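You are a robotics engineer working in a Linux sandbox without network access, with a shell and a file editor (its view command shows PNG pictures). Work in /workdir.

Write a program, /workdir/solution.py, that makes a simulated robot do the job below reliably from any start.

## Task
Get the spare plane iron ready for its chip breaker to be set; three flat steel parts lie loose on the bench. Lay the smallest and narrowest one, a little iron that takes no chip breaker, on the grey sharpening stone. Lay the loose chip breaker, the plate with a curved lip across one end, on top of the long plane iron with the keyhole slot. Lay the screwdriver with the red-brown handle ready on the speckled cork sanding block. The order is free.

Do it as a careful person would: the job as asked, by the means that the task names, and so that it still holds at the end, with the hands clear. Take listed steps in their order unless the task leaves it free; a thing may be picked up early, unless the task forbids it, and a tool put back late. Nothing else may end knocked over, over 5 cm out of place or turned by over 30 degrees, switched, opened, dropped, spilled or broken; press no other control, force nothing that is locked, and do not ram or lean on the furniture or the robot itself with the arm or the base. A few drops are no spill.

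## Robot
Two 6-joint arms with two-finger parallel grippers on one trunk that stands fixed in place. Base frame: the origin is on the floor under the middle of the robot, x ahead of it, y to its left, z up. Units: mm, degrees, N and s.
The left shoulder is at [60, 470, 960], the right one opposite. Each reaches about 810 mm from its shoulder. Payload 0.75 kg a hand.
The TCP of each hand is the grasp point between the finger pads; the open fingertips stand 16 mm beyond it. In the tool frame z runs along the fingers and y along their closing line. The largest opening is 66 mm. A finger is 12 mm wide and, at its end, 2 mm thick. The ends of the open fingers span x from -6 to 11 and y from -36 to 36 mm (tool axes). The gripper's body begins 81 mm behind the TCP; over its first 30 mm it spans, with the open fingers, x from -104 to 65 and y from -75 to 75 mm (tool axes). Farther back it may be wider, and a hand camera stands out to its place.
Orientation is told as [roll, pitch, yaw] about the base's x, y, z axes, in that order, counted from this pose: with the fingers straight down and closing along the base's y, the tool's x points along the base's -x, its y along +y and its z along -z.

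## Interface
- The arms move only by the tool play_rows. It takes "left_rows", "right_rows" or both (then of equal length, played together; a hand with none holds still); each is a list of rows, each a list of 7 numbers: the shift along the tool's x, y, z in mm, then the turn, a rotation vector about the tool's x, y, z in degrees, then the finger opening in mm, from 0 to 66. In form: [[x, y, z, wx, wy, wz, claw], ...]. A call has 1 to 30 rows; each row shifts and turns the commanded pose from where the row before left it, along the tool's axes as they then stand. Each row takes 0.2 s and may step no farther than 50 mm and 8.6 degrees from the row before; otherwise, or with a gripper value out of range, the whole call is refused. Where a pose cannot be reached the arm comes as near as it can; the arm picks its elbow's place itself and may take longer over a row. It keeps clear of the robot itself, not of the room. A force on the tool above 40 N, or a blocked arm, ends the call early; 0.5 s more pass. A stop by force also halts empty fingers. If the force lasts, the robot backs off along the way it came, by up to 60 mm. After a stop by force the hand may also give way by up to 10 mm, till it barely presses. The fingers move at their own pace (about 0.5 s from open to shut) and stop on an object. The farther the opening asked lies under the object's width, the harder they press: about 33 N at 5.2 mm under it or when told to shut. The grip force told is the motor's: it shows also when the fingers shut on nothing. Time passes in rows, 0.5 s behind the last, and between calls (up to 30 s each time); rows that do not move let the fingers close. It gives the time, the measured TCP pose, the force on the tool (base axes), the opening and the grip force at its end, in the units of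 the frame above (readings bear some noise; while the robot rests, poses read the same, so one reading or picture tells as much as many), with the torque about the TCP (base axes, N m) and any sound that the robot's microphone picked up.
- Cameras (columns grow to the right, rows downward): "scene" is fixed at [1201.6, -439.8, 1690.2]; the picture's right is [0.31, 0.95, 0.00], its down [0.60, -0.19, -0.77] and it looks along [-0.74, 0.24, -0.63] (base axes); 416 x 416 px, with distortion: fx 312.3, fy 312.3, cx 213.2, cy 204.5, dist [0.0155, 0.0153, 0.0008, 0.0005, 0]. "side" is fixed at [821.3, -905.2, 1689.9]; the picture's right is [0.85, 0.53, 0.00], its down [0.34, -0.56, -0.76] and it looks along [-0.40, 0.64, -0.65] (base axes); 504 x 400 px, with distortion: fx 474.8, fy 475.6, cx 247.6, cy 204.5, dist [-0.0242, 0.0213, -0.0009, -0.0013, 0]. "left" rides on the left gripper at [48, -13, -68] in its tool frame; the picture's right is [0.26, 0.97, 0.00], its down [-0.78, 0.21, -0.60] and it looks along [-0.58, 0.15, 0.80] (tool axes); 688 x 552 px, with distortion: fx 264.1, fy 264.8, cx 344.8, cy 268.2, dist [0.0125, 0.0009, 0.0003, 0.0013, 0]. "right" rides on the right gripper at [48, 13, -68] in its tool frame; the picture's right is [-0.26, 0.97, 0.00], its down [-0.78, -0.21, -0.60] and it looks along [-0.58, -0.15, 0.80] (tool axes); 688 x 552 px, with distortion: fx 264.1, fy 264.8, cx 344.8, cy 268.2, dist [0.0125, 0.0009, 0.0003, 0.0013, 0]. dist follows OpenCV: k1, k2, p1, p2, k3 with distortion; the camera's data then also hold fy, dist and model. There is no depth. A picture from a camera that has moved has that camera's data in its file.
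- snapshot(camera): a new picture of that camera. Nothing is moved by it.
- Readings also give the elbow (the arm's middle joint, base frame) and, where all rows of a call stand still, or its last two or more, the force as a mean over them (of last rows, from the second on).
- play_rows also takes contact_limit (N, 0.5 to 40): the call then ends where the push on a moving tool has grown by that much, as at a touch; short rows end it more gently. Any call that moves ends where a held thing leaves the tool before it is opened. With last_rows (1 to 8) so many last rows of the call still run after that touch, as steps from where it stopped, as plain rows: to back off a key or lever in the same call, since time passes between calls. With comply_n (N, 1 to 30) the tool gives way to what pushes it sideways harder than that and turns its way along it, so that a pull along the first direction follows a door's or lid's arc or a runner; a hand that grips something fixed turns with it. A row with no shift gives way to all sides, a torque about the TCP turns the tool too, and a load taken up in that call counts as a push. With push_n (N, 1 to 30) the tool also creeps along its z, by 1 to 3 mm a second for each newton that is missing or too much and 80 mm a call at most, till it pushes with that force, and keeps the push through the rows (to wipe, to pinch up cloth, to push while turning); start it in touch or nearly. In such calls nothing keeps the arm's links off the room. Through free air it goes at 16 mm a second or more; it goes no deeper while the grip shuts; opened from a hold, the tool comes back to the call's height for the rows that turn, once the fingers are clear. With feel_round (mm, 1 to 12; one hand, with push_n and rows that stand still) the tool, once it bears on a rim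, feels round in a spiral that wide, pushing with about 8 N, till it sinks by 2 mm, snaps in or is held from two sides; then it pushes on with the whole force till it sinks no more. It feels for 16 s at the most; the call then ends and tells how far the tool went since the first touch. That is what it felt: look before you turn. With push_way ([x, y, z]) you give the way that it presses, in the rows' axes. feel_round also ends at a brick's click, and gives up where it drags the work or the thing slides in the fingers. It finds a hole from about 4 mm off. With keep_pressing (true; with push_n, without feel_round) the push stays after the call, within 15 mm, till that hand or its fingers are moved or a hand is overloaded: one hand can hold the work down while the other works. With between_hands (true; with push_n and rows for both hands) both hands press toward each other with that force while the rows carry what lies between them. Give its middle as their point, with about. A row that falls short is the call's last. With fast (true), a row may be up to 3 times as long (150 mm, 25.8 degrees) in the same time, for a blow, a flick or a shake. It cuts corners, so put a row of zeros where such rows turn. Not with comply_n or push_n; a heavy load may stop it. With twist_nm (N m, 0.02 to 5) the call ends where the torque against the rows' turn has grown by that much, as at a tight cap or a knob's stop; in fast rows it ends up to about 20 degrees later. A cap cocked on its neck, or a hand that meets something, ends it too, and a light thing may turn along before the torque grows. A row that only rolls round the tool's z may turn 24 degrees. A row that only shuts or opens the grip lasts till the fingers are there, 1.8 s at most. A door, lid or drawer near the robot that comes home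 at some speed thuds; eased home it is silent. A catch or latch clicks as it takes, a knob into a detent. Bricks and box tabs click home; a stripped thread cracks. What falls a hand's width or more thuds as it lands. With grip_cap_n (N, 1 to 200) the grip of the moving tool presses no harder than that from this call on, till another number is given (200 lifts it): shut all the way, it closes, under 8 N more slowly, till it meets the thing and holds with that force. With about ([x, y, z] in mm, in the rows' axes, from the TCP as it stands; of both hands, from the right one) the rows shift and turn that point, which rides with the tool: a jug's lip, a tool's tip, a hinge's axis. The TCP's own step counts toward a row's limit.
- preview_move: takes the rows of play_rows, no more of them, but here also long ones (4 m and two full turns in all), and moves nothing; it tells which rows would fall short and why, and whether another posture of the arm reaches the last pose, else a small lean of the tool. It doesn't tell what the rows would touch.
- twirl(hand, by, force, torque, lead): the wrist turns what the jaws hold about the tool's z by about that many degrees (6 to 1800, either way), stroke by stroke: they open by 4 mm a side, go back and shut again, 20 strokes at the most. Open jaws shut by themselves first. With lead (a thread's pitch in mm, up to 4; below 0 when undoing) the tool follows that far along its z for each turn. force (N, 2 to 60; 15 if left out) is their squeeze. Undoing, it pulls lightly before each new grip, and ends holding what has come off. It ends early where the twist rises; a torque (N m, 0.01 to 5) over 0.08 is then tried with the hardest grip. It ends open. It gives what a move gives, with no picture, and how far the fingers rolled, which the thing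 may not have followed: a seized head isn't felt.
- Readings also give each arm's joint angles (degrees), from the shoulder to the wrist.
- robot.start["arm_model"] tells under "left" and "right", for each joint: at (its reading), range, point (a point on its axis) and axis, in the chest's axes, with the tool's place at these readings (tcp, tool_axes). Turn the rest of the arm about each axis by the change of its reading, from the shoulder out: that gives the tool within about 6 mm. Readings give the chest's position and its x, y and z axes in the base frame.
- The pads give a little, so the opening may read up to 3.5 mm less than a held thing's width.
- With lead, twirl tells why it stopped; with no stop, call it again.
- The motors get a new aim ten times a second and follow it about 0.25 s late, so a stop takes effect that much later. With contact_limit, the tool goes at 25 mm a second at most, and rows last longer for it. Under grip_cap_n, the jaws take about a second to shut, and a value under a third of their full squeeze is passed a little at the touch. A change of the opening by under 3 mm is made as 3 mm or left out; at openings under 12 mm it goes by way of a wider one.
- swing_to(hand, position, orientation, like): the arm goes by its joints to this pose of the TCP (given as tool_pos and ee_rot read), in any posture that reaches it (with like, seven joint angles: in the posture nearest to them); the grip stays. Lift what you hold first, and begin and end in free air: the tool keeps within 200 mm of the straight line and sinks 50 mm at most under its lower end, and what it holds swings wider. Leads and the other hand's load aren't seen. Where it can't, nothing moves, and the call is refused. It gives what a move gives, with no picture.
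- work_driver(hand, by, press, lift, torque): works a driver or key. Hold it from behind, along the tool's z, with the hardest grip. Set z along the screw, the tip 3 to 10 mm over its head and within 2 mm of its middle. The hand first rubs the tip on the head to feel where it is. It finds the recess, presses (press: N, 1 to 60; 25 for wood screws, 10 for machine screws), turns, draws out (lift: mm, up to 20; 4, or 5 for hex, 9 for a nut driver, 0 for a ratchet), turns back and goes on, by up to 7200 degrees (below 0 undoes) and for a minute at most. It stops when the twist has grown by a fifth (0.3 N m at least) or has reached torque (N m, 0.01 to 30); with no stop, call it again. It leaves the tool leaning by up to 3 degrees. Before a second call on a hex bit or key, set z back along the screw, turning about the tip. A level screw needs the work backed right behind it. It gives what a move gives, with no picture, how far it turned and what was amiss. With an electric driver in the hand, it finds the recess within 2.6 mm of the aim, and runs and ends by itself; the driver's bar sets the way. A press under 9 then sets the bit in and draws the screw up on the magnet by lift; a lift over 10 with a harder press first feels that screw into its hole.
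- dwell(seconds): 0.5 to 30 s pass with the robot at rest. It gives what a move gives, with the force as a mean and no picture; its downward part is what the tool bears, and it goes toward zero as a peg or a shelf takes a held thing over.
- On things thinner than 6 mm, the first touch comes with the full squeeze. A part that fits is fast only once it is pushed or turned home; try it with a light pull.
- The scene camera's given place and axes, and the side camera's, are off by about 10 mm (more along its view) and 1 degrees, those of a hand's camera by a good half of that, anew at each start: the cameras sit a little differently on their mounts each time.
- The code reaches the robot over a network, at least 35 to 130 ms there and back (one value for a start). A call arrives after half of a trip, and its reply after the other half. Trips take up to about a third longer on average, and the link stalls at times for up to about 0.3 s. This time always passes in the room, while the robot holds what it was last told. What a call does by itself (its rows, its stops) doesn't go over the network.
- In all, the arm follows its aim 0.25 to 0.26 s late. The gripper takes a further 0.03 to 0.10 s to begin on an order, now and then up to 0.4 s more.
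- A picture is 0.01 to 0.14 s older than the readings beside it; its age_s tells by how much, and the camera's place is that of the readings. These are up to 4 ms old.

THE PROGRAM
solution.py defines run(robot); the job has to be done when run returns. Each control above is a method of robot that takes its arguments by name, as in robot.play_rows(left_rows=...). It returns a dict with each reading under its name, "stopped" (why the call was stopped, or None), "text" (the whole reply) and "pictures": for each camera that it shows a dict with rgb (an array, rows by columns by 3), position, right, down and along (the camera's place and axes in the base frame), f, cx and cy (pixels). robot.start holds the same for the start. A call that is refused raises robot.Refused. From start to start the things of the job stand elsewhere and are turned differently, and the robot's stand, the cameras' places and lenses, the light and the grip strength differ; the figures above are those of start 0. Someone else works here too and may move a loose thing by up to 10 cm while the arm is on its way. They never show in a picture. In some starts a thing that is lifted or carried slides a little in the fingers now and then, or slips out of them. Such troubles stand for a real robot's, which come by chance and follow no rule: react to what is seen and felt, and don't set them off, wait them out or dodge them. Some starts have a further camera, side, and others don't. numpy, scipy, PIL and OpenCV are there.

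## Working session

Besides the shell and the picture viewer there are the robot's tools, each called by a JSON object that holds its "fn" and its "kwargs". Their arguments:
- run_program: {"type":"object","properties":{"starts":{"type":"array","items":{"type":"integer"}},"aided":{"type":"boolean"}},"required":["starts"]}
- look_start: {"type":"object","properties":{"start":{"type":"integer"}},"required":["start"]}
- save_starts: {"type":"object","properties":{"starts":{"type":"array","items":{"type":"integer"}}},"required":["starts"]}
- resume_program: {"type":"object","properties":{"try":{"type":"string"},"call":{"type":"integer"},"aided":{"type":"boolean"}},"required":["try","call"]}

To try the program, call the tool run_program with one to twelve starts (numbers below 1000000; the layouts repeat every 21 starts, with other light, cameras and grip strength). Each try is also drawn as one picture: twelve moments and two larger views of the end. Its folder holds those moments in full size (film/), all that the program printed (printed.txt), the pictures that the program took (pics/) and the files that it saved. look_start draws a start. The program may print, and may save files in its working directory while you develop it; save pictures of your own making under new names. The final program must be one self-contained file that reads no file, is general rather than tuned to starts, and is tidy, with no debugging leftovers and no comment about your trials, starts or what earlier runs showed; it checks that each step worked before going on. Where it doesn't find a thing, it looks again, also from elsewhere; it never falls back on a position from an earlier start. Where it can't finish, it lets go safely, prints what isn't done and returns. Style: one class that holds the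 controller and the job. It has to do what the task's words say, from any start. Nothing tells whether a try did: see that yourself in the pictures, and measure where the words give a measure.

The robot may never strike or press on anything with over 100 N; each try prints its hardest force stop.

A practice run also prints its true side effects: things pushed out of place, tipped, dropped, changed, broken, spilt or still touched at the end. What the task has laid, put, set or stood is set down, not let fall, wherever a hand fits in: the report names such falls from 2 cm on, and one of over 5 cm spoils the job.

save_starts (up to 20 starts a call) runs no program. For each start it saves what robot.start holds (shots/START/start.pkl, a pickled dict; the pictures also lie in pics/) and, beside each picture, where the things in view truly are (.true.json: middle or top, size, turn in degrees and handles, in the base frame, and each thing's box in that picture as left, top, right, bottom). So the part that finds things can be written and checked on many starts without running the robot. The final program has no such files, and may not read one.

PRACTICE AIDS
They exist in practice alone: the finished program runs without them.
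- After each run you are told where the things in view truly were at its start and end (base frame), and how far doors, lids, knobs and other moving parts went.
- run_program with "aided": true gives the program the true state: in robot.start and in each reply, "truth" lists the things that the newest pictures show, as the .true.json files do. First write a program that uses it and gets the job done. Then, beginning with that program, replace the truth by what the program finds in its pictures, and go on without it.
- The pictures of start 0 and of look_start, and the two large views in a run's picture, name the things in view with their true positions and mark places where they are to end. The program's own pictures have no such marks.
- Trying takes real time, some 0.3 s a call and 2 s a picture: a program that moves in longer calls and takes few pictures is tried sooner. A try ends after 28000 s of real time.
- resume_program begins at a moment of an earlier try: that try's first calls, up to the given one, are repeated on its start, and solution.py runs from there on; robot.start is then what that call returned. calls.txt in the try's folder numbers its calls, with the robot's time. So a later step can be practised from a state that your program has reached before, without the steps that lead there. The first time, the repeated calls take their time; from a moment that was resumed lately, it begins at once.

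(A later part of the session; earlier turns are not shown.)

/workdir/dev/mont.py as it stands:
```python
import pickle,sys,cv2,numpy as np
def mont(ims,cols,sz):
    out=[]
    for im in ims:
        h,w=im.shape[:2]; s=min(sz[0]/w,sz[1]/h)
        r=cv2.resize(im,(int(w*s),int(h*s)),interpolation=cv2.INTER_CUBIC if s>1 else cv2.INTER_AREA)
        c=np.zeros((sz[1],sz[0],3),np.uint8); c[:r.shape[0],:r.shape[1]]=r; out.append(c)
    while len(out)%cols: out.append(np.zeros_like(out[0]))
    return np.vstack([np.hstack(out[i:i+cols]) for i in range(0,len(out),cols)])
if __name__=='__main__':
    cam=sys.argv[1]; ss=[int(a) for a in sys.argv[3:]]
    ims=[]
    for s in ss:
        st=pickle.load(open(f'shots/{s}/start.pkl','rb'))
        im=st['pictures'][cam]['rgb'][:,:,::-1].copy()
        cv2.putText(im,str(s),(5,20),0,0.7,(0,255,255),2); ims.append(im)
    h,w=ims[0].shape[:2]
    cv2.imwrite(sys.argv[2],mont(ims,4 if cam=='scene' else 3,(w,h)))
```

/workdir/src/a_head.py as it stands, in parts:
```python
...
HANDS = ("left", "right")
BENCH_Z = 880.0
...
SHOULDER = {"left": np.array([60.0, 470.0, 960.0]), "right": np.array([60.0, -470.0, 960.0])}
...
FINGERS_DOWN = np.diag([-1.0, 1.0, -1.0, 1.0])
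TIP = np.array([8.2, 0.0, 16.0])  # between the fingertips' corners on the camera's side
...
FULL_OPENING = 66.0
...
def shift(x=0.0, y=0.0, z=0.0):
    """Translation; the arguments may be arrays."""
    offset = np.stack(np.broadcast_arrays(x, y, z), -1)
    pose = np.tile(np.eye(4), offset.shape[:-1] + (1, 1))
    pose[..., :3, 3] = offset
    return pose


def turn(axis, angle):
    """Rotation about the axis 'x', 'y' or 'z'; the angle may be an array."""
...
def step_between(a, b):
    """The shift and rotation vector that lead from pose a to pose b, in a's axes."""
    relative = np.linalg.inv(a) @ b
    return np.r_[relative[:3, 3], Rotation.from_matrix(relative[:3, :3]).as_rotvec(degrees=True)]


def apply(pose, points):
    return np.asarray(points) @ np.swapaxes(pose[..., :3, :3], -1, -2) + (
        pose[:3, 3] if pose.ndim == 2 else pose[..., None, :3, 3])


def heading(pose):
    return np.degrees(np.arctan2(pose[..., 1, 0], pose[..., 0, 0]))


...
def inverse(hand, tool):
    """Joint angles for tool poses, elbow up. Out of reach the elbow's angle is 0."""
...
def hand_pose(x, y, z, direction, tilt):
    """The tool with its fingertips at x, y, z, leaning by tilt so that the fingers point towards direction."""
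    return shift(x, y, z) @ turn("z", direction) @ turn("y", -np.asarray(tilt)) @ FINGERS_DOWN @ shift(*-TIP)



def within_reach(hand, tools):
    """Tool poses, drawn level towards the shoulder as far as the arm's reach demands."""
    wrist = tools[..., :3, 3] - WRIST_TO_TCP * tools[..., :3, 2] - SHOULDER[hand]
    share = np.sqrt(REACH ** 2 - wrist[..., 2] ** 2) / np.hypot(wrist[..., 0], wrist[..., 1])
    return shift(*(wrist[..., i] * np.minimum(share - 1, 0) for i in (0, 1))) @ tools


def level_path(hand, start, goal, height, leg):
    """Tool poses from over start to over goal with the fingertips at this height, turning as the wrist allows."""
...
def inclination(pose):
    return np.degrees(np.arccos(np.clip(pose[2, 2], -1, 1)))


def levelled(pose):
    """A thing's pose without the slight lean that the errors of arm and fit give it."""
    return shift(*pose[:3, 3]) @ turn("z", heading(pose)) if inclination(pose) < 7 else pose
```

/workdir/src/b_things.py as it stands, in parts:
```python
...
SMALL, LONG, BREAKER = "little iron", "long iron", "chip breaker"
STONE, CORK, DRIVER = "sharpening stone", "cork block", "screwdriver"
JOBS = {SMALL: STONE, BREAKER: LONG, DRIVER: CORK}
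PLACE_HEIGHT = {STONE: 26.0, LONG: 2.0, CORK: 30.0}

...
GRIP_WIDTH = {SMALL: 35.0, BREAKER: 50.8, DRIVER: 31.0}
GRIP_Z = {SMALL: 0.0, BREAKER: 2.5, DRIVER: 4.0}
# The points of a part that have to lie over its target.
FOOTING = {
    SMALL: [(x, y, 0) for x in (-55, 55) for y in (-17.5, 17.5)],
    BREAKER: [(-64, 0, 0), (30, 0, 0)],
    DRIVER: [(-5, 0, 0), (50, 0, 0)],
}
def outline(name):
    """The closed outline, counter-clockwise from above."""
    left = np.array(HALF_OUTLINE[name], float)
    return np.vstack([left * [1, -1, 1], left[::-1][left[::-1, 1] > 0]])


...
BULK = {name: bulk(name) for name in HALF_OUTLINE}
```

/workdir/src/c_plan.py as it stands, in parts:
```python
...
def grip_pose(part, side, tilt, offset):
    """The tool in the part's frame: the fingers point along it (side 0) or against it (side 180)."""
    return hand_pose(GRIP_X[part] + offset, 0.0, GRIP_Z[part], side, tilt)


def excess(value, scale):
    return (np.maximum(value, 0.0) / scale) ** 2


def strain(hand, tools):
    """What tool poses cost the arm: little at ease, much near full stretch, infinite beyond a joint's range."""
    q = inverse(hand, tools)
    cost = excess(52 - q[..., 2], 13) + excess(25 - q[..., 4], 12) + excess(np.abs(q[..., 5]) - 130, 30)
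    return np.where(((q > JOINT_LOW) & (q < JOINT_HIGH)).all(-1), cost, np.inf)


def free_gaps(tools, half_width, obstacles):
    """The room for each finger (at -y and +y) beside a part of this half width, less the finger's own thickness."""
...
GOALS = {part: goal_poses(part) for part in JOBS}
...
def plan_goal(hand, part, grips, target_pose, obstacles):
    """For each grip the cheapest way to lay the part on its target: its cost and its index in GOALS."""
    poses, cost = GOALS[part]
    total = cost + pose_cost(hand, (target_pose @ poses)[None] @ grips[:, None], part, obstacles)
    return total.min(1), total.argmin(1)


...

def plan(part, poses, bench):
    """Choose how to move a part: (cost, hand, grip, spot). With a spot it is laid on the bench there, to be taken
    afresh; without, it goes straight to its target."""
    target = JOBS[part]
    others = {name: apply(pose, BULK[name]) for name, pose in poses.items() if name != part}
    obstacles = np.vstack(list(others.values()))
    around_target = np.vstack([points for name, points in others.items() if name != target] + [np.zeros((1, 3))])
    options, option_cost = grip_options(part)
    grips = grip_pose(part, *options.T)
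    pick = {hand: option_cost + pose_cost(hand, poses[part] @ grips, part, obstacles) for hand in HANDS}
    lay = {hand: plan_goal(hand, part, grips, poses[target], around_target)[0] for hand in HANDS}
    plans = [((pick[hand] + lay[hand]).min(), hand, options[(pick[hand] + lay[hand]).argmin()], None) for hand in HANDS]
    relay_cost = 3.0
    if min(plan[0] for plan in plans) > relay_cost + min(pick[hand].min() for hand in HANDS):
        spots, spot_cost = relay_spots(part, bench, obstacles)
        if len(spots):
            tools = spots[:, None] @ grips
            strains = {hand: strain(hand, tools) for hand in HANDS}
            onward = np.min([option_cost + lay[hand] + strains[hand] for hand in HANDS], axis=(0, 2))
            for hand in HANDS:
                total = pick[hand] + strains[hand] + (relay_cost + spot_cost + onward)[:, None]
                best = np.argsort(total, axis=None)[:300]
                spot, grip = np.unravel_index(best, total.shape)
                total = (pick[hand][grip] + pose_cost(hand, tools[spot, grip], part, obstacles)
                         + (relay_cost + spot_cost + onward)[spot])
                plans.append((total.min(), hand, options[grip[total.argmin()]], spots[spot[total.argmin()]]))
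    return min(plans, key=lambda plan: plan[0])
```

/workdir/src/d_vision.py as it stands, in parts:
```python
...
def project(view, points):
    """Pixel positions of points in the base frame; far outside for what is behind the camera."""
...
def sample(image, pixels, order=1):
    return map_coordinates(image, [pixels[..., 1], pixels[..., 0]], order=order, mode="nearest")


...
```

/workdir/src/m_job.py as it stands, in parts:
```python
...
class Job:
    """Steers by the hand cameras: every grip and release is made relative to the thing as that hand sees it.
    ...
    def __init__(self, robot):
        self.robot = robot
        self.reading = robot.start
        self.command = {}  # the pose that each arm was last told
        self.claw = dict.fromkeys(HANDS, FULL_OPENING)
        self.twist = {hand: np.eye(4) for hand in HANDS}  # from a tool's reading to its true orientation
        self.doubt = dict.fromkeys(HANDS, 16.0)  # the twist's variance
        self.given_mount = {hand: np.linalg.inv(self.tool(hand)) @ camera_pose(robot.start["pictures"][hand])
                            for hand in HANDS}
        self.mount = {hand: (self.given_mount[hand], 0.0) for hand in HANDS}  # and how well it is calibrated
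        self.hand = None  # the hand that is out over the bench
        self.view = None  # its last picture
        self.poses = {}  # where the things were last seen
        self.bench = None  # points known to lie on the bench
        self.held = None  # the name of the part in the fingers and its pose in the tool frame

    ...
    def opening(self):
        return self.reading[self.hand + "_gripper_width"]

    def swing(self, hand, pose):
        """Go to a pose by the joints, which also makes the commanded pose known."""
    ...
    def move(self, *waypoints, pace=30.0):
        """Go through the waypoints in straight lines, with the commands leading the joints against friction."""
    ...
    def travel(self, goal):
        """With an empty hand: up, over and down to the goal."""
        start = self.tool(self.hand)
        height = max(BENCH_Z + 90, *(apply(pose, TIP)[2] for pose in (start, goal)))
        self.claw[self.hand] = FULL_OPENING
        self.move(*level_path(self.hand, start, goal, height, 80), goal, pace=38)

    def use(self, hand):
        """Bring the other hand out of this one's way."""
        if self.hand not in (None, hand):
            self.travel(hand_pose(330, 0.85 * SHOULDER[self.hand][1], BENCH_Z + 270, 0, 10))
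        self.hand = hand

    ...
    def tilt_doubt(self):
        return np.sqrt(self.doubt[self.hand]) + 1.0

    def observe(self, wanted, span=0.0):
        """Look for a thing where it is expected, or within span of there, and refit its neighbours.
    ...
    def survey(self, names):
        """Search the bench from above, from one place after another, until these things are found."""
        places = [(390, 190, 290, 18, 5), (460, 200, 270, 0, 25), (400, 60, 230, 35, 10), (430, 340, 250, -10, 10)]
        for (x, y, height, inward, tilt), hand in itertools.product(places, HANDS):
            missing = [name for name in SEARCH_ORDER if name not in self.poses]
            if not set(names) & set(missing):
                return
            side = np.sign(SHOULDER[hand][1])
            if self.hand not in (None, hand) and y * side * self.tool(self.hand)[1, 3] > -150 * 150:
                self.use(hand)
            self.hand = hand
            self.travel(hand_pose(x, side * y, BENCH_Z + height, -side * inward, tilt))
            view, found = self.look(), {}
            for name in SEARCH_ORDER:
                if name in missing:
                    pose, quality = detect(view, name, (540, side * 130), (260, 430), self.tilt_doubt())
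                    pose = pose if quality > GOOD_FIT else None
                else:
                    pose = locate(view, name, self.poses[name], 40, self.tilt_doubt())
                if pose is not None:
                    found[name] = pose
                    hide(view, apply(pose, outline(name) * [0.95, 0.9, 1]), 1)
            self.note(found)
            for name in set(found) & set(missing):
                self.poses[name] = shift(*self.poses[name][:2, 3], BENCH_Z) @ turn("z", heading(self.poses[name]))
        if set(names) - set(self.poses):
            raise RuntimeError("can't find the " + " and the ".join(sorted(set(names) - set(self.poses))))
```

```bash
cd /workdir; python - <<'E'
p='src/m_job.py'; s=open(p).read()
s=s.replace('''            if self.hand not in (None, hand) and y * side * self.tool(self.hand)[1, 3] > -150 * 150:
                self.use(hand)
            self.hand = hand
''','''            self.use(hand)
''')
s=s.replace('''            self.travel(hand_pose(330, 0.85 * SHOULDER[self.hand][1], BENCH_Z + 270, 0, 10))
''','''            self.travel(PARK[self.hand])
''')
s+='''
    # ------------------------------------------------------------ taking a part

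    def obstacles(self, *left_out):
        return np.vstack([apply(pose, BULK[name]) for name, pose in self.poses.items() if name not in left_out]
                         + [np.zeros((1, 3))])

    def inspect(self, part, grip):
        """Look at a part from well short of this grip on it."""
        self.travel(shift(z=15) @ self.poses[part] @ grip @ shift(z=-60))
        if not self.observe(part, 130):
            del self.poses[part]
            raise RuntimeError("it isn't where it was")

    def approach(self, part):
        """Plan the part's move and look at it from there, until the plan stands. Gives the grip and a relay spot."""
        self.survey([part, JOBS[part]])
        ready = None
        for _ in range(4):
            cost, hand, (side, tilt, offset), spot = plan(part, self.poses, self.bench, ready)
            if not np.isfinite(cost):
                break
            grip = grip_pose(part, side, tilt, offset)
            if ready == (hand, side):
                return grip, spot
            self.use(hand)
            self.inspect(part, grip)
            ready = hand, side
        raise RuntimeError("no hand finds a way to move it")

    def finger_room(self, part, tool, *left_out):
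        """How far each finger may stand off the part."""
        gaps = free_gaps(tool, GRIP_WIDTH[part] / 2, self.obstacles(part, *left_out))
        return np.clip(gaps / 2, 1.5, min(10, (FULL_OPENING - GRIP_WIDTH[part]) / 2))

    def align(self, part, grip, tolerance):
        """Bring the hand to this pose in the part's frame, as the pictures show it."""
        for _ in range(4):
            self.settle(self.poses[part] @ grip, tolerance / 2)
            before = self.poses[part]
            if not self.observe(part) or np.linalg.norm(before[:3, 3] - self.poses[part][:3, 3]) > 20:
                raise RuntimeError("it has moved")
            error = step_between(self.poses[part] @ grip @ shift(*TIP), self.tool(self.hand) @ shift(*TIP))
            if abs(error[1]) < tolerance and np.linalg.norm(error[:3]) < 5 and np.linalg.norm(error[3:]) < 3.5:
                return
            self.move(self.poses[part] @ grip, pace=10)

    def grasp(self, part, grip):
        """Lower the open fingers beside the part, close them on it and lift it a little."""
        self.move(*(shift(z=height) @ self.poses[part] @ grip for height in (45, 30)), pace=15)
        self.align(part, shift(z=30) @ grip, 6.0)
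        room = self.finger_room(part, self.poses[part] @ grip)
        self.claw[self.hand] = GRIP_WIDTH[part] + room.sum()
        grip = grip @ shift(y=(room[1] - room[0]) / 2)
        self.move(self.poses[part] @ shift(z=HOVER_Z[part]) @ grip, pace=8)
        self.align(part, shift(z=HOVER_Z[part]) @ grip, np.clip(room.min() / 2, 1.0, 2.5))
        for _ in range(3):
            bottom = self.poses[part] @ shift(z=-PRESS_Z[part]) @ grip
            self.move(bottom, pace=4)
            self.settle(bottom, 1.0 + PRESS_Z[part])
            if not self.observe(part):
                raise RuntimeError("it has moved")
            error = apply(np.linalg.inv(self.poses[part]) @ self.tool(self.hand), TIP) - apply(grip, TIP)
            if abs(error[1]) > room.max() + 2 or abs(error[0]) > 20:
                raise RuntimeError("the fingers are not beside it")
            if error[2] < DEPTH_TOLERANCE[part]:
                break
        self.set_fingers(0)
        self.held = part, np.linalg.inv(self.tool(self.hand)) @ self.poses[part] @ shift(y=error[1])
        self.check_grip()
        tool = self.tool(self.hand)
        if room.min() < 4 < room.max():
            tool = tool @ shift(y=10 * np.sign(room[1] - room[0]))
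            self.move(tool, pace=4)
        self.move(shift(z=14) @ tool, pace=5)
        self.look()
        self.refit_held()

    def check_grip(self):
        if not -6 < self.opening() - GRIP_WIDTH[self.held[0]] < 4:
            raise RuntimeError("it isn't in the fingers")

    # ------------------------------------------------------------ laying it down

    def carrying_height(self, goal):
        """The fingertips' height at which the held part just clears what lies on its way to this tool pose."""
        (part, in_tool), tool = self.held, self.tool(self.hand)
        way = np.linspace(*((pose @ in_tool)[:2, 3] for pose in (tool, goal)), 12)
        obstacles = self.obstacles(part)
        near = np.linalg.norm(obstacles[:, None, :2] - way, axis=-1).min(1) < 100
        ground = max(self.poses[part][2, 3], (goal @ in_tool)[2, 3], *obstacles[near, 2])
        return ground + 13 + apply(goal, TIP)[2] - (goal @ in_tool)[2, 3]

    def carry(self, goal):
        """Carry the held part to over this tool pose, so low that it can't fall far."""
        self.move(*level_path(self.hand, self.tool(self.hand), goal, self.carrying_height(goal), 60), pace=15)
        self.check_grip()

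    def goal_on_target(self):
        """The best tool pose for laying the held part on its target, in the target's frame."""
        part, grip = self.held[0], np.linalg.inv(self.held[1])
        cost, index = plan_goal(self.hand, part, grip[None], self.poses[JOBS[part]], self.obstacles(part, JOBS[part]))
        if not np.isfinite(cost[0]):
            raise RuntimeError(f"the {JOBS[part]} is out of this hand's reach")
        return GOALS[part][0][index[0]] @ grip

    def viewpoints(self, target, goal):
        """Tool poses around the goal, best first, from which the held part and the fingers hide least of the target."""
        x, y = np.array(list(itertools.product(range(-90, 91, 20), repeat=2))).T
        tools = within_reach(self.hand, shift(x, y, self.carrying_height(goal) - apply(goal, TIP)[2]) @ goal)
        edges = apply(self.view["tool"] @ np.linalg.inv(tools) @ self.poses[target], EDGES[target][0])
        in_sight = sample(cv2.erode(self.view["free"], np.ones((25, 25), np.uint8)), project(self.view, edges), 0)
        crosswise = np.abs(EDGES[target][1][:, 0]) < 0.9
        merit = (in_sight.mean(1) + 0.5 * in_sight[:, crosswise].mean(1) - np.hypot(x, y) / 800
                 - 0.02 * strain(self.hand, tools)
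                 - excess(self.bench[:, 0].min() + 35 - (tools @ self.held[1])[:, 0, 3], 15))
        chosen = []
        for index in np.argsort(-merit)[:60]:
            if all(np.linalg.norm(tools[index, :3, 3] - tool[:3, 3]) > 70 for tool in chosen):
                chosen.append(tools[index])
        return chosen[:3]

    def aim(self):
        """Find the held part's target afresh. Gives the pose that the part is to have on it."""
        target = JOBS[self.held[0]]
        for viewpoint in self.viewpoints(target, self.poses[target] @ self.goal_on_target()):
            self.carry(viewpoint @ shift() if False else shift(z=-13) @ viewpoint)
            if self.observe(target, 130):
                return self.poses[target] @ self.goal_on_target() @ self.held[1]
        del self.poses[target]
        raise RuntimeError(f"the {target} isn't where it was")

    def set_down(self, pose):
        """Lower the held part to this pose, let go and draw the hand back."""
        part = self.held[0]
        self.carry(pose @ np.linalg.inv(self.held[1]))
        self.look()
        self.refit_held()
        goal = pose @ np.linalg.inv(self.held[1])
        self.move(shift(z=7) @ goal, pace=5)
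        self.settle(shift(z=7) @ goal)
        self.move(shift(z=-1.5) @ goal, pace=3)
        self.settle(shift(z=-1.5) @ goal, 3.0)
        self.check_grip()
        self.let_go()

    def let_go(self):
        (part, in_tool), tool = self.held, self.tool(self.hand)
        self.poses[part], self.held = levelled(tool @ in_tool), None
        self.set_fingers(GRIP_WIDTH[part] + 2 * min(self.finger_room(part, tool, JOBS[part]).min() + 2, 7))
        self.move(shift(z=35) @ self.tool(self.hand), pace=8)

    def rests_on_target(self, part):
        target = JOBS[part]
        relative = np.linalg.inv(self.poses[target]) @ self.poses[part]
        room = np.abs(outline(target)).max(0)[:2] - (0, 15 if part == BREAKER else 0)
        return bool((np.abs(apply(relative, FOOTING[part])[:, :2]) < room).all()
                    and abs(relative[2, 3] - PLACE_HEIGHT[target]) < 10 and inclination(relative) < 12)

    # ------------------------------------------------------------ the job

    def transfer(self, part):
        """Move a part to its target, or to a spot from where it can be brought there. Tells whether it is in place."""
        grip, spot = self.approach(part)
        if not self.rests_on_target(part):
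            self.grasp(part, grip)
            self.set_down(self.aim() if spot is None else shift(z=self.poses[part][2, 3] - BENCH_Z) @ spot)
            self.inspect(part, grip)
        self.lookout[part] = self.hand, grip
        return self.rests_on_target(part)

    def recover(self):
        """After a failed step: put a held part back where it was taken, and lift the open hand clear."""
        if self.held and self.opening() > GRIP_WIDTH[self.held[0]] - 6:
            self.set_down(self.poses[self.held[0]])
        elif self.held:
            (part, in_tool), self.held = self.held, None
            fallen = self.tool(self.hand) @ in_tool
            self.poses[part] = shift(*fallen[:2, 3], BENCH_Z) @ turn("z", heading(fallen))
        tool = self.tool(self.hand)
        self.move(shift(z=max(BENCH_Z + 60 - apply(tool, TIP)[2], 0)) @ tool, pace=10)

    def work_on(self, part):
        for _ in range(ATTEMPTS):
            try:
                if self.held:
                    self.recover()
                if self.transfer(part):
                    return True
            except RuntimeError as trouble:
                print(f"{part}: {trouble}")
                try:
                    self.recover()
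                except RuntimeError as trouble:
                    print(f"{part}: {trouble}")
        return False

    def run(self):
        for hand in HANDS:
            self.swing(hand, PARK[hand])
        self.survey(SEARCH_ORDER)
        self.bench = np.vstack([apply(self.poses[name], outline(name))[:, :2] for name in (LONG, BREAKER, CORK)]
                               + [self.poses[name][None, :2, 3] for name in (SMALL, STONE)])
        undone = [part for part in JOBS if not self.work_on(part)]
        self.use(None)
        print("not done: " + ", ".join(undone) if undone else "done")


def run(robot):
    Job(robot).run()
'''
s=s.replace("self.carry(viewpoint @ shift() if False else shift(z=-13) @ viewpoint)","self.carry(viewpoint)")
s=s.replace('''        tools = within_reach(self.hand, shift(x, y, self.carrying_height(goal) - apply(goal, TIP)[2]) @ goal)
        edges = apply(self.view["tool"] @ np.linalg.inv(tools) @ self.poses[target], EDGES[target][0])
''','''        tools = shift(x, y) @ goal
        raised = within_reach(self.hand, shift(z=self.carrying_height(goal) - apply(goal, TIP)[2]) @ tools)
        edges = apply(self.view["tool"] @ np.linalg.inv(raised) @ self.poses[target], EDGES[target][0])
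''').replace("- 0.02 * strain(self.hand, tools)","- 0.02 * strain(self.hand, raised)")
s=s.replace('''        self.held = None  # the name''','''        self.lookout = {}  # the hand and grip with which each part was laid
        self.held = None  # the name''')
open(p,'w').write(s)

p='src/b_things.py'; s=open(p).read()
s=s.replace('''# The points of a part''','''# Above that height: the last stop before the fingers go down, and how far short they may stay. Below it: how far
# they are told to go, so that they find the bench.
HOVER_Z = {SMALL: 9.0, BREAKER: 12.0, DRIVER: 14.0}
DEPTH_TOLERANCE = {SMALL: 0.8, BREAKER: 1.5, DRIVER: 2.5}
PRESS_Z = {SMALL: 2.5, BREAKER: 0.0, DRIVER: 0.0}
# The points of a part''')
s=s.replace('''PLACE_HEIGHT = {''','''SEARCH_ORDER = (STONE, CORK, DRIVER, LONG, BREAKER, SMALL)
ATTEMPTS = 8
PLACE_HEIGHT = {''')
open(p,'w').write(s)

p='src/a_head.py'; s=open(p).read()
s=s.replace('''

def within_reach''','''

PARK = {hand: hand_pose(330, 0.85 * SHOULDER[hand][1], BENCH_Z + 270, 0, 10) for hand in HANDS}


def within_reach''')
open(p,'w').write(s)

p='src/c_plan.py'; s=open(p).read()
s=s.replace('def plan(part, poses, bench):','def plan(part, poses, bench, ready=None):')
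s=s.replace('''to be taken
    afresh; without, it goes straight to its target."""''','''to be taken
    afresh; without, it goes straight to its target. ready is a hand and side that are preferred."""''')
s=s.replace('''    lay = {hand: plan_goal''','''    if ready:
        pick[ready[0]] -= 1.5 * (options[:, 0] == ready[1])
    lay = {hand: plan_goal''')
open(p,'w').write(s)
E
cat > dev/dbg.py <<'E'


# ---- dev logging
import pickle, time as _time
np.set_printoptions(precision=1,suppress=True,linewidth=200)
_NAMES=dict(zip(['block plane iron','spare iron','spare chip breaker','diamond sharpening stone','sanding block','chip breaker screwdriver'],[SMALL,LONG,BREAKER,STONE,CORK,DRIVER]))
_LOG=[]; _FITS=[]
_refine0=refine
def refine(view,name,*a,**k):
    r=_refine0(view,name,*a,**k); q=view.setdefault('q',{}); q[name]=max(q.get(name,0),float(r[1])); return r
_plan0=plan
def plan(part,*a):
    r=_plan0(part,*a); print('  plan',part,'%.1f'%r[0],r[1],r[2],None if r[3] is None else np.r_[r[3][:2,3],heading(r[3])]); return r
class _Robot:
    def __init__(s,r): s.r=r; s.start=r.start; s.Refused=r.Refused; s.n=0; s.last=None
    def __getattr__(s,k):
        def f(**kw):
            s.n+=1; o=getattr(s.r,k)(**kw); s.last=o
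            if o.get('stopped'): print('  STOP',o['stopped'],'|',o['text'][:300].replace('\n',' '))
            return o
        return f
class Dbg(Job):
    def P(s,*a): print('[%3d %5.1f]'%(s.robot.n,s.reading['time']),*a)
    def st(s):
        T=s.tool(s.hand); return '%s tip %s dir %.0f F %s w %.1f'%(s.hand[0],apply(T,TIP),heading(T@FINGERS_DOWN),np.array(s.reading[s.hand+'_ft_force']),s.opening())
    def look(s):
        v=Job.look(s); o=s.robot.last
        s.rec=dict(n=s.robot.n,hand=s.hand,view={k:x for k,x in v.items() if k not in('channels','free')},w=s.opening(),before=dict(s.poses),held=s.held,truth=o.get('truth'),found={},tag=s.tag,tilt=s.tilt_doubt()); _LOG.append(s.rec); return v
    def note(s,found):
        s.rec['found']=dict(found); old=dict(s.poses); Job.note(s,found)
        s.P('see',s.st(),'tw',step_between(np.eye(4),s.twist[s.hand])[3:],'mt %.2f'%s.mount[s.hand][1])
        for n,q in s.view.get('q',{}).items():
            if n in found: print('        %s q%.2f at %s d %s lean %s'%(n[:9],q,np.r_[s.poses[n][:3,3],heading(s.poses[n])],step_between(old[n],s.poses[n])[[0,1,2,5]] if n in old else '',step_between(levelled(found[n]),found[n])[3:5]))
            elif q>0.3: print('        (%s q%.2f)'%(n[:9],q))
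    def refit_held(s):
        a=s.held[1]; Job.refit_held(s); s.rec['held2']=s.held; s.P('held q%.2f'%s.view.get('q',{}).pop(s.held[0],0),step_between(a,s.held[1]),'tip in part',apply(np.linalg.inv(s.held[1]),TIP),s.st())
    def settle(s,goal,*a):
        n=s.robot.n; e0=apply(s.tool(s.hand),TIP)-apply(goal,TIP); Job.settle(s,goal,*a); s.P('settle',e0,'->',apply(s.tool(s.hand),TIP)-apply(goal,TIP),step_between(goal,s.tool(s.hand))[3:],s.robot.n-n)
    def set_fingers(s,w): Job.set_fingers(s,w); s.P('fingers %.1f'%w,s.st())
    def finger_room(s,*a): r=Job.finger_room(s,*a); print('  room',r); return r
def _tagged(k):
    def f(s,*a):
        s.tag=k+' '+' '.join(x for x in a if isinstance(x,str)); s.P('==',s.tag); return getattr(Job,k)(s,*a)
    setattr(Dbg,k,f)
for _k in('survey','inspect','grasp','aim','set_down','recover'): _tagged(_k)
def run(robot):
    J=Dbg(_Robot(robot)); J.tag=''
    try: J.run()
    finally:
        J.P('END cpu %.0f'%_time.process_time()); pickle.dump(_LOG,open('log.pkl','wb'))
E
cat > dev/build.sh <<'E'
#!/bin/bash
cd /workdir; cat src/[a-z]_*.py > solution.py
[ "$1" = final ] || cat dev/dbg.py >> solution.py
python -c "import ast;ast.parse(open('solution.py').read())" && python -c "import sys; sys.dont_write_bytecode=True; import solution"; wc -l solution.py
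E
chmod +x dev/build.sh; dev/build.sh
```

```text
1113 solution.py
```

{"fn": "run_program", "kwargs": {"starts": [2], "aided": true}}

```text
start 2: the program ran to its end; ended at 214 s after 157 calls; force stops 0; side effects: none; picture: runs/008_start2/film.png
truly, at the start (base frame, mm): block plane iron middle [507.0, 119.0, 881.0], turned -2.0 degrees; diamond sharpening stone middle [511.0, -216.0, 893.0], turned -84.0 degrees; spare chip breaker middle [440.0, 123.0, 888.0], turned 0.0 degrees; spare iron middle [504.0, -82.0, 881.0], turned -63.0 degrees; chip breaker screwdriver middle [447.0, 284.0, 890.0], turned -179.0 degrees; sanding block middle [617.0, 125.0, 895.0], turned 168.0 degrees; spare chip breaker screw middle [440.0, 142.0, 883.0], turned to 179.9 degrees (shut 0.0, open 180.0); beeswax block middle [560.0, 400.0, 891.0], turned 70.0 degrees; smoothing plane lateral lever middle [515.0, -465.0, 985.0], turned to 0.0 degrees (shut -24.0, open 24.0)
truly, at the end (base frame, mm): block plane iron middle [512.0, -209.0, 907.0], turned -84.0 degrees; diamond sharpening stone middle [511.0, -216.0, 893.0], turned -84.0 degrees; spare chip breaker middle [492.0, -86.0, 891.0], turned -63.0 degrees; spare iron middle [504.0, -82.0, 881.0], turned -63.0 degrees; chip breaker screwdriver middle [447.0, 284.0, 890.0], turned -179.0 degrees; sanding block middle [617.0, 125.0, 895.0], turned 168.0 degrees; smoothing plane lateral lever middle [515.0, -465.0, 985.0], turned to 0.0 degrees (shut -24.0, open 24.0); smoothing plane cam lever middle [512.0, -488.0, 988.0], turned to -0.0 degrees (shut 0.0, open 95.0); smoothing plane iron middle [508.0, -509.0, 950.0], turned -8.0 degrees; smoothing plane lever cap middle [505.0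, -535.0, 939.0], turned -8.0 degrees; smoothing plane middle [507.0, -516.0, 942.0], turned -8.0 degrees; smoothing plane depth wheel middle [510.0, -496.0, 914.0], turned to 60.0 degrees (shut -120.0, open 240.0); smoothing plane chip breaker middle [505.0, -533.0, 932.0], turned -8.0 degrees; jack plane cam lever middle [613.0, -465.0, 988.0], turned to -0.0 degrees (shut 0.0, open 95.0); jack plane lateral lever middle [616.0, -442.0, 986.0], turned to 0.0 degrees (shut -24.0, open 24.0); beeswax block middle [560.0, 400.0, 891.0], turned 70.0 degrees
truly, parts that move: spare chip breaker screw turns from 0 (shut) to 180 (open) degrees: 179.9 at the start, 179.7 to 179.9 on the way, 179.9 at the end; smoothing plane lateral lever turns from -24 (shut) to 24 (open) degrees: 0 at the start, 0 to 0 on the way, 0 at the end; smoothing plane cam lever turns from 0 (shut) to 95 (open) degrees: -0 at the start, -0 to -0 on the way, -0 at the end; smoothing plane depth wheel turns from -120 (shut) to 240 (open) degrees: 60 at the start, 60 to 60 on the way, 60 at the end; jack plane cam lever turns from 0 (shut) to 95 (open) degrees: -0 at the start, -0 to -0 on the way, -0 at the end; jack plane lateral lever turns from -24 (shut) to 24 (open) degrees: 0 at the start, 0 to 0 on the way, 0 at the end; short jack plane depth wheel turns from -120 (shut) to 240 (open) degrees: 60 at the start, 60 to 60 on the way, 60 at the end; jack plane depth wheel turns from -120 (shut) to 240 (open) degrees: 60 at the start, 60 to 60 on the way, 60 at the end
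dir 30 F [12.5 10.7 -2. ] w 49.9
[121 171.2] see r tip [ 479.7 -174.6  919.8] dir 30 F [12.5 10.7 -2. ] w 49.9 tw [-0.2  0.5  0.2] mt 1.00
        long iron q0.92 at [498.9 -81.4 880.9  29.9] d [-9.3 -0.8 -0.9 -0.2] lean [0.6 1. ]
        (sharpenin q0.41)
[121 171.2] == set_down 
[123 174.0] held q0.90 [-0.1  0.  -0.  -0.1 -0.1  0. ] tip in part [-10.1   0.2   3. ] r tip [480.7 -89.3 923.5] dir 30 F [-12.9 -14.2  -3.8] w 49.9
[126 178.5] settle [-1.5 -0.6 -2.1] -> [-0.7 -0.3 -0.8] [0.  0.2 0.2] 2
[127 179.9] settle [-0.3 -0.8 -0.9] -> [-0.3 -0.8 -0.9] [0.2 0.1 0.1] 0
  room [7.6 7.6]
[128 180.9] fingers 64.8 r tip [482.8 -91.2 882.3] dir 30 F [-6.8 -7.   0.8] w 64.7
[129 182.7] == inspect chip breaker
[131 184.3] see r tip [ 461.1 -105.4  942.7] dir 30 F [8.5 6.1 3.9] w 64.7 tw [-0.1  0.3  0.2] mt 1.00
        chip brea q0.99 at [490.1 -84.8 881.2  29.8] d [-0.6  2.   0.8  0.1] lean [0.1 0.3]
        little ir q0.79 at [ 515.  -204.9  906.7    8.4] d [ 5.   1.8  0.4 -0.4] lean [0.1 0.4]
        (sharpenin q0.55)
        (long iron q0.41)
[131 184.3] == survey 
  plan screwdriver 2.6 left [180.  30.   0.] None
[132 190.0] == inspect screwdriver
screwdriver: the arm stopped: out of reach
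[134 193.4] == recover 
[135 194.6] == survey 
  plan screwdriver 2.6 left [180.  30.   0.] None
[135 194.6] == inspect screwdriver
screwdriver: the arm stopped: out of reach
[137 195.8] == recover 
[138 196.9] == survey 
  plan screwdriver 2.6 left [180.  30.   0.] None
[138 196.9] == inspect screwdriver
screwdriver: the arm stopped: out of reach
[140 198.0] == recover 
[141 199.2] == survey 
  plan screwdriver 2.6 left [180.  30.   0.] None
[141 199.2] == inspect screwdriver
screwdriver: the arm stopped: out of reach
[143 200.3] == recover 
[144 201.4] == survey 
  plan screwdriver 2.6 left [180.  30.   0.] None
[144 201.4] == inspect screwdriver
screwdriver: the arm stopped: out of reach
[146 202.6] == recover 
[147 203.8] == survey 
  plan screwdriver 2.6 left [180.  30.   0.] None
[147 203.8] == inspect screwdriver
screwdriver: the arm stopped: out of reach
[149 204.8] == recover 
[150 206.0] == survey 
  plan screwdriver 2.6 left [180.  30.   0.] None
[150 206.0] == inspect screwdriver
screwdriver: the arm stopped: out of reach
[152 207.1] == recover 
[153 208.3] == survey 
  plan screwdriver 2.6 left [180.  30.   0.] None
[153 208.3] == inspect screwdriver
screwdriver: the arm stopped: out of reach
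[155 209.4] == recover 
not done: screwdriver
[157 214.2] END cpu 13
```

```bash
cd /workdir; head -125 runs/008_start2/printed.txt | cut -c1-190; grep -n "^13[1-5]\|^ *13[1-5]" runs/008_start2/calls.txt | cut -c1-400
```

```text
[  2   3.1] == survey 
[  4   5.6] see l tip [ 387.1  193.  1170.9] dir -18 F [-17.4  17.2 -21.1] w 65.9 tw [-0.1  1.2  0. ] mt 0.95
        cork bloc q1.00 at [607.  116.  874.1 168.8] d  lean [ 1.9 -0.3]
        screwdriv q1.00 at [439.4 274.4 865.5 -87.5] d  lean [-0.1  1.6]
        (long iron q0.57)
        chip brea q1.00 at [431.4 112.5 880.5  90.8] d  lean [-1.1  1.5]
        little ir q0.99 at [500.  109.2 876.5  90.7] d  lean [-3.1 -1.8]
[  7  12.8] see r tip [ 388.3 -187.9 1171.5] dir 18 F [-15.3 -13.8 -17.6] w 65.9 tw [ 0.3 -0.3 -0. ] mt 0.60
        sharpenin q1.00 at [ 515.2 -200.1  873.8   10.4] d  lean [1.3 1. ]
        screwdriv q0.88 at [416.3 292.5 873.3 -84.8] d [-19.  -22.2  -6.7   2.7] lean [-0.1 -0.3]
        long iron q1.00 at [499.2 -68.7 874.3  31.4] d  lean [0.6 0.7]
        chip brea q1.00 at [420.4 127.  877.   93.8] d [14.7 10.9 -3.   3. ] lean [0.3 0.1]
        little ir q1.00 at [486.5 127.4 879.2  91.3] d [18.3 13.2 -0.8  0.6] lean [-0.8  0.2]
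[  7  12.8] == survey 
  plan little iron 9.6 left [180.  25.   0.] [ 461.9   24.  -165. ]
[  8  17.1] == inspect little iron
[ 10  22.1] see l tip [485.6 151.2 949.6] dir -90 F [ 2.4 -1.6  5.8] w 65.9 tw [-1.1  2.6  0.5] mt 0.95
        little ir q0.99 at [511.1 120.1 883.4  90.9] d [ -7.9 -24.5   4.1  -0.4] lean [0.6 0.4]
        cork bloc q0.87 at [616.1 134.9 883.5 170.4] d [ -5.3 -20.3   3.5   1.6] lean [ 2.3 -1.6]
        chip brea q1.00 at [443.9 120.4 881.9  92.5] d [ -8.2 -23.1   4.9  -1.3] lean [1.5 1.6]
        long iron q0.79 at [517.2 -84.4 883.5  30.4] d [  7.1 -22.8   3.5  -1.1] lean [-1.5  1.8]
  plan little iron 6.5 left [180.  25.   0.] [441.9 -12.   90. ]
[ 10  22.1] == grasp little iron
[ 11  26.0] settle [ 1.1  0.2 -0.4] -> [ 1.1  0.2 -0.4] [-0.   0.   0.1] 0
[ 12  26.0] see l tip [512.2 120.3 912.9] dir -89 F [-2.3  2.   3.6] w 65.9 tw [-1.   2.7  0.5] mt 0.95
        little ir q0.95 at [510.2 118.8 883.4  90.5] d [-1.3  1.   0.  -0.4] lean [-0.1 -0.6]
        chip brea q0.94 at [443.5 120.5 883.1  92.8] d [0.2 0.4 1.1 0.3] lean [-0.4  0.4]
        long iron q0.90 at [516.8 -81.5 884.7  30.3] d [ 1.2  2.7  1.2 -0. ] lean [-0.3  0.1]
  room [8.3 8.1]
[ 17  31.7] settle [ 1.  -1.4  1.1] -> [ 0.2 -1.3  0.1] [-0.  -0.1  0. ] 4
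[ 18  31.7] see l tip [510.3 117.6 892.5] dir -89 F [18.1 -9.   1. ] w 51.1 tw [-0.9  2.8  0.4] mt 0.95
        little ir q0.91 at [510.2 119.1 883.6  90.6] d [ 0.3 -0.   0.2  0.1] lean [0.1 0.1]
        chip brea q0.91 at [443.8 121.1 883.5  93. ] d [ 0.5 -0.3  0.4  0.3] lean [-0.5  0.4]
[ 23  37.4] settle [ 0.9 -1.6  4.6] -> [ 1.1 -1.4  4.7] [-0.8 -0.8 -0.2] 4
[ 24  37.4] see l tip [511.2 117.7 885.8] dir -89 F [14.3 -8.  21.8] w 51.1 tw [-0.9  2.8  0.4] mt 0.95
        little ir q0.92 at [510.9 119.3 883.3  90.7] d [ 0.1 -0.7 -0.4  0.1] lean [0.1 0.1]
        chip brea q0.84 at [444.4 121.3 883.3  92.9] d [ 0.2 -0.6 -0.3 -0.1] lean [-0.2  0. ]
[ 29  43.2] settle [ 0.1 -1.9  5.2] -> [ 0.6 -1.4  5. ] [-0.9 -0.8 -0.3] 4
[ 30  43.2] see l tip [511.4 117.9 885.7] dir -89 F [ 1.2 -2.1 21. ] w 51.1 tw [-0.8  2.8  0.4] mt 0.95
        little ir q0.92 at [511.  119.3 883.2  90.7] d [-0.  -0.1 -0.1 -0. ] lean [0.1 0.1]
        chip brea q0.88 at [444.7 121.5 883.4  93.1] d [ 0.2 -0.3  0.1  0.1] lean [-0.4  0.1]
[ 35  48.8] settle [ 1.3 -1.9  5.1] -> [ 1.2 -1.5  5.1] [-0.8 -0.8 -0.2] 4
[ 36  48.8] see l tip [512.1 117.8 885.8] dir -89 F [ 4.8 -2.1 18.6] w 51.1 tw [-0.8  2.9  0.4] mt 0.95
        little ir q0.92 at [510.9 119.2 883.2  90.7] d [-0.1  0.1  0.  -0. ] lean [0.2 0.1]
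        chip brea q0.88 at [444.7 121.5 883.5  93.1] d [-0.  -0.   0.1  0.1] lean [-0.4  0.2]
[ 37  50.7] fingers 0.0 l tip [507.3 117.3 885.5] dir -90 F [ 2.7 -1.7 20.7] w 33.9
[ 39  52.4] held q0.91 [-0.4  4.8  0.4  0.3  0.1 -0.5] tip in part [-1.5  0.1  1.8] l tip [507.4 118.4 892.9] dir -90 F [-4.1  3.  -8.3] w 33.9
[ 39  52.4] == set_down 
[ 41  56.4] held q0.88 [-0.1 -0.1 -0.1 -0.1  0.1  0.1] tip in part [-1.4  0.2  1.9] l tip [443.2 -11.5 925. ] dir -90 F [-19.8  21.3  -5.4] w 33.9
[ 45  61.9] settle [ 0.8 -0.1 -3.3] -> [-0.1  0.2 -1. ] [0.4 0.3 0.4] 3
[ 50  67.4] settle [ 2.1 -0.2  4. ] -> [1.3 0.1 2.8] [-0.6 -0.5 -0.3] 4
  room [10. 10.]
[ 51  68.4] fingers 49.0 l tip [443.8 -12.  886.4] dir -90 F [1.6 2.5 9.5] w 48.0
[ 52  70.4] == inspect little iron
[ 54  72.1] see l tip [443.9  13.1 944.9] dir -89 F [ 23.2 -20.8   3. ] w 65.9 tw [-1.1  2.5  0.5] mt 0.95
        little ir q0.97 at [443.8 -11.2 884.1  90.1] d [ 0.7 -0.6 -0.4 -0.4] lean [ 0.1 -1.2]
        long iron q1.00 at [508.  -78.6 884.3  29.7] d [-6.2  6.9 -0.4 -0.7] lean [0.2 0.9]
[ 54  72.1] == survey 
  plan little iron 1.0 right [ 0. 20.  0.] None
[ 55  77.3] == inspect little iron
[ 57  82.6] see r tip [442.7 -31.  947.6] dir 90 F [21.6 21.1  3.5] w 65.9 tw [-0.   1.   0.1] mt 1.00
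        little ir q1.00 at [440.  -10.7 881.9  90.9] d [ 0.6  3.8 -2.2  0.8] lean [-0.4 -1.7]
        chip brea q0.95 at [430.6 122.9 881.2  93. ] d [ 2.1 14.  -2.3 -0.1] lean [-0.5 -1.3]
        long iron q0.98 at [505.8 -76.5 882.1  30.3] d [-0.8  3.  -2.2  0.6] lean [ 0.9 -1.1]
  plan little iron -0.6 right [ 0. 20.  0.] None
[ 57  82.6] == grasp little iron
[ 58  84.8] settle [-1.7 -0.1 -1.9] -> [-1.7 -0.1 -1.9] [-0.3  0.2 -0. ] 0
[ 59  84.8] see r tip [438.2 -10.9 910. ] dir 91 F [3.7 2.5 6.2] w 65.9 tw [-0.2  1.2  0.2] mt 1.00
        little ir q1.00 at [441.1 -10.8 881.2  90.7] d [-0.1 -1.1 -0.6 -0.2] lean [-0.2 -0.4]
        chip brea q0.88 at [432.  123.5 880.   92.9] d [ 0.6 -1.4 -1.2 -0.1] lean [-0.3 -0. ]
  room [10. 10.]
[ 61  87.5] settle [-0.6 -1.1 -1.4] -> [ 1.   0.3 -0.6] [ 0.1  0.1 -0.1] 1
[ 62  87.5] see r tip [442.1 -10.5 889.7] dir 91 F [-15.4 -16.6  -1.5] w 55.0 tw [-0.2  1.2  0.2] mt 1.00
        little ir q1.00 at [441.1 -11.  880.9  90.6] d [-0.2 -0.  -0.3 -0.1] lean [-0.1 -0.3]
        chip brea q0.87 at [432.2 123.8 879.5  92.8] d [ 0.3 -0.2 -0.5 -0.1] lean [-0.1  0.1]
[ 63  89.1] settle [ 1.3 -0.1  3.3] -> [ 1.3 -0.1  3.3] [ 0.2 -0.2  0.1] 0
[ 64  89.1] see r tip [442.3 -11.  881.7] dir 90 F [ 8.6  6.9 14.6] w 54.2 tw [-0.4  1.1  0.2] mt 1.00
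        little ir q1.00 at [441.5 -10.7 880.9  90.6] d [ 0.3 -0.3 -0.  -0. ] lean [-0.2 -0.2]
        chip brea q0.84 at [432.5 126.5 879.7  92.7] d [ 2.7 -0.5  0.1 -0.1] lean [-0.3  0.5]
[ 65  90.3] settle [ 0.7 -0.5  3.1] -> [ 0.7 -0.5  3.1] [ 0.4 -0.1 -0. ] 0
[ 66  90.3] see r tip [442.1 -11.2 881.6] dir 91 F [ 9.7  8.  14.3] w 54.2 tw [-0.4  1.1  0.3] mt 1.00
        little ir q1.00 at [441.4 -10.8 880.8  90.6] d [-0.1  0.  -0.1 -0. ] lean [-0.  -0.3]
        chip brea q0.87 at [432.5 125.6 879.5  92.7] d [-1.  -0.  -0.2  0. ] lean [-0.2  0.3]
[ 67  92.1] fingers 0.0 r tip [441.6 -10.5 881.8] dir 91 F [-13.  -13.5   4.9] w 33.9
[ 69  93.5] held q0.99 [ 0.4  0.5 -0.1  0.4 -0.4  0.1] tip in part [-0.1 -0.   1.1] r tip [442.4 -10.9 892.3] dir 91 F [-2.3 -2.8 -7.4] w 33.9
[ 69  93.5] == aim 
[ 71 100.3] held q0.98 [-0.  -0.  -0.  -0.3  0.1  0. ] tip in part [-0.   0.   1.1] r tip [ 445.8 -171.2  916.7] dir 11 F [ 7.9  7.9 -5.3] w 33.9
[ 71 100.3] see r tip [ 446.2 -171.2  916.6] dir 11 F [ 7.9  7.9 -5.3] w 33.9 tw [-0.4 -0.   0.3] mt 1.00
        sharpenin q0.92 at [ 510.7 -210.4  879.5    8.7] d [-6.2 -9.4 -0.5 -1.7] lean [-0.5  1.6]
        long iron q0.92 at [497.8 -79.5 881.1  29.9] d [-8.5  1.5 -1.  -0.4] lean [0.7 0.8]
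[ 71 100.3] == set_down 
[ 73 102.8] held q0.83 [ 0.1 -0.  -0.2  0.2 -0.1  0. ] tip in part [-0.1  0.1  1.2] r tip [ 510.1 -209.3  918.6] dir 9 F [-13.8  -8.9  -3.3] w 33.9
[ 75 105.0] settle [ 1.4 -1.4 -0.5] -> [-0.6  0.6 -0.7] [-0.   0.1  0. ] 1
[ 76 106.5] settle [0.1 1.7 1.4] -> [0.1 1.7 1.4] [-0.   0.1  0. ] 0
  room [10. 10.]
[ 77 107.5] fingers 49.0 r tip [ 512.3 -210.4  906.9] dir 9 F [ 7.9  4.  11.9] w 48.4
[ 78 109.3] == inspect little iron
[ 80 110.9] see r tip [ 490.2 -210.9  975.6] dir 9 F [16.4 11.   3.3] w 65.9 tw [-0.1 -0.   0.2] mt 1.00
        little ir q0.90 at [ 510.4 -207.4  906.4    8.8] d [-0.3  1.3  0.9  0.1] lean [0.  0.2]
        sharpenin q0.99 at [ 510.3 -214.4  879.3    9.3] d [-1.  -3.8 -0.3  0.6] lean [ 0.7 -0.2]
        long iron q1.00 at [496.1 -81.9 881.7  30.2] d [-2.6 -1.3  0.6  0.3] lean [ 0.6 -0.2]
[ 80 110.9] == survey 
  plan chip breaker 6.2 left [180.  20.   0.] [439.8  24.   90. ]
[ 81 115.2] == inspect chip breaker
[ 83 120.2] see l tip [432.2 143.9 953.5] dir -87 F [ 2.8 -2.   6.8] w 65.9 tw [-1.   2.8  0.5] mt 0.95
        chip brea q1.00 at [442.1 122.9 881.2  92.5] d [-3.1 -9.4  1.7 -0.2] lean [-0.4  0.2]
        cork bloc q0.93 at [615.9 135.3 880.4 171.2] d [ 0.3 -0.4 -3.1  0.8] lean [ 0.3 -0.2]
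  plan chip breaker 4.7 left [180.  20.   0.] [439.8  24.   90. ]
[ 83 120.2] == grasp chip breaker
[ 84 122.5] settle [ 1.1 -1.4 -0.4] -> [ 1.1 -1.4 -0.4] [-0.   0.1  0.3] 0
[ 85 122.5] see l tip [443.2 121.6 913.4] dir -88 F [ 3.9 -2.5  6.6] w 65.9 tw [-1.1  3.   0.5] mt 0.95
        chip brea q0.97 at [442.  122.7 881.3  92.7] d [-0.2  0.1  0.   0.2] lean [-0.   0.5]
        long iron q0.95 at [515.7 -77.2 882.5  30.7] d [19.3 -5.8  0.8  0.5] lean [0.  0.2]
  room [7.6 7.6]
[ 87 125.3] settle [ 1.3 -1.   0.4] -> [-0.9  0.1 -0.8] [0.6 0.2 0.1] 1
[ 88 125.3] see l tip [441.1 122.8 895. ] dir -87 F [ 9.  -8.8  0.1] w 65.9 tw [-1.2  3.   0.5] mt 0.95
        chip brea q0.95 at [442.4 122.9 881.   92.8] d [ 0.1 -0.4 -0.3  0.1] lean [0.2 0.1]
[ 93 131.0] settle [ 2.2 -0.9  1.2] -> [ 0.8 -0.1  1.2] [-0.2 -0.3 -0.2] 4
[ 94 131.0] see l tip [443.1 122.7 884.7] dir -87 F [12.4 -5.4 14. ] w 65.5 tw [-1.2  3.   0.5] mt 0.95
        chip brea q0.88 at [442.8 123.  881.   92.9] d [ 0.1 -0.4 -0.   0.1] lean [ 0.2 -0. ]
[ 95 132.8] fingers 0.0 l tip [441.4 122.6 884.5] dir -87 F [ 5.6 -1.5 12.5] w 49.9
[ 97 134.2] held q0.96 [-0.3  1.5  0.2  0.4  0.   0. ] tip in part [-0.   0.2  3.3] l tip [440.9 123.1 891.3] dir -87 F [ -0.6   1.8 -10. ] w 49.9
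[ 97 134.2] == set_down 
[ 99 137.2] held q0.94 [ 0.1 -0.   0.   0.3  0.1  0. ] tip in part [-0.1  0.2  3.3] l tip [439.8  24.6 904.6] dir -90 F [-18.8  18.1  -3.7] w 49.9
[102 140.8] settle [ 1.7 -0.1 -1.8] -> [ 0.3 -0.6  0.4] [0.3 0.2 0.3] 2
131:131 184.4 s snapshot
132:132 190.0 s play_rows
133:133 193.4 s play_rows
134:134 194.6 s play_rows
135:135 195.8 s play_rows
```

```bash
cd /workdir; cat > dev/t8.py <<'E'
from lib import *
P=shift(416.3,292.5,880)@turn('z',-84.8)
G=shift(z=15)@P@grip_pose(DRIVER,180,30,0)@shift(z=-60)
for p in level_path('left',PARK['left'],G,1150,80)+[G,P@grip_pose(DRIVER,180,30,0)]: print(apply(p,TIP),inverse('left',p))
E
cd dev; python t8.py; tail -3 ../runs/008_start2/calls.txt; ls ../runs/008_start2
```

```text
[ 330.   399.5 1150. ] [-16.33  -6.04  76.63   2.84  99.8  -15.61]
[ 360.58  343.92 1150.  ] [-31.25   2.39  69.46  15.04 100.05 -59.29]
[ 391.16  288.33 1150.  ] [-40.31  20.6   48.91  24.94 114.2  -94.15]
[ 421.74  232.75 1150.  ] [ -42.31   52.78    0.     35.9   144.83 -110.97]
[421.74 232.75 950.96] [ -42.31   42.07   56.58   20.33  103.55 -136.62]
[419.02 262.62 884.  ] [ -39.89   41.45   70.95   20.67   89.85 -139.25]
147 209.4 s play_rows
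148 210.6 s play_rows
149 214.2 s play_rows
calls.txt
film
film.png
log.pkl
pics
printed.txt
solution.py
```

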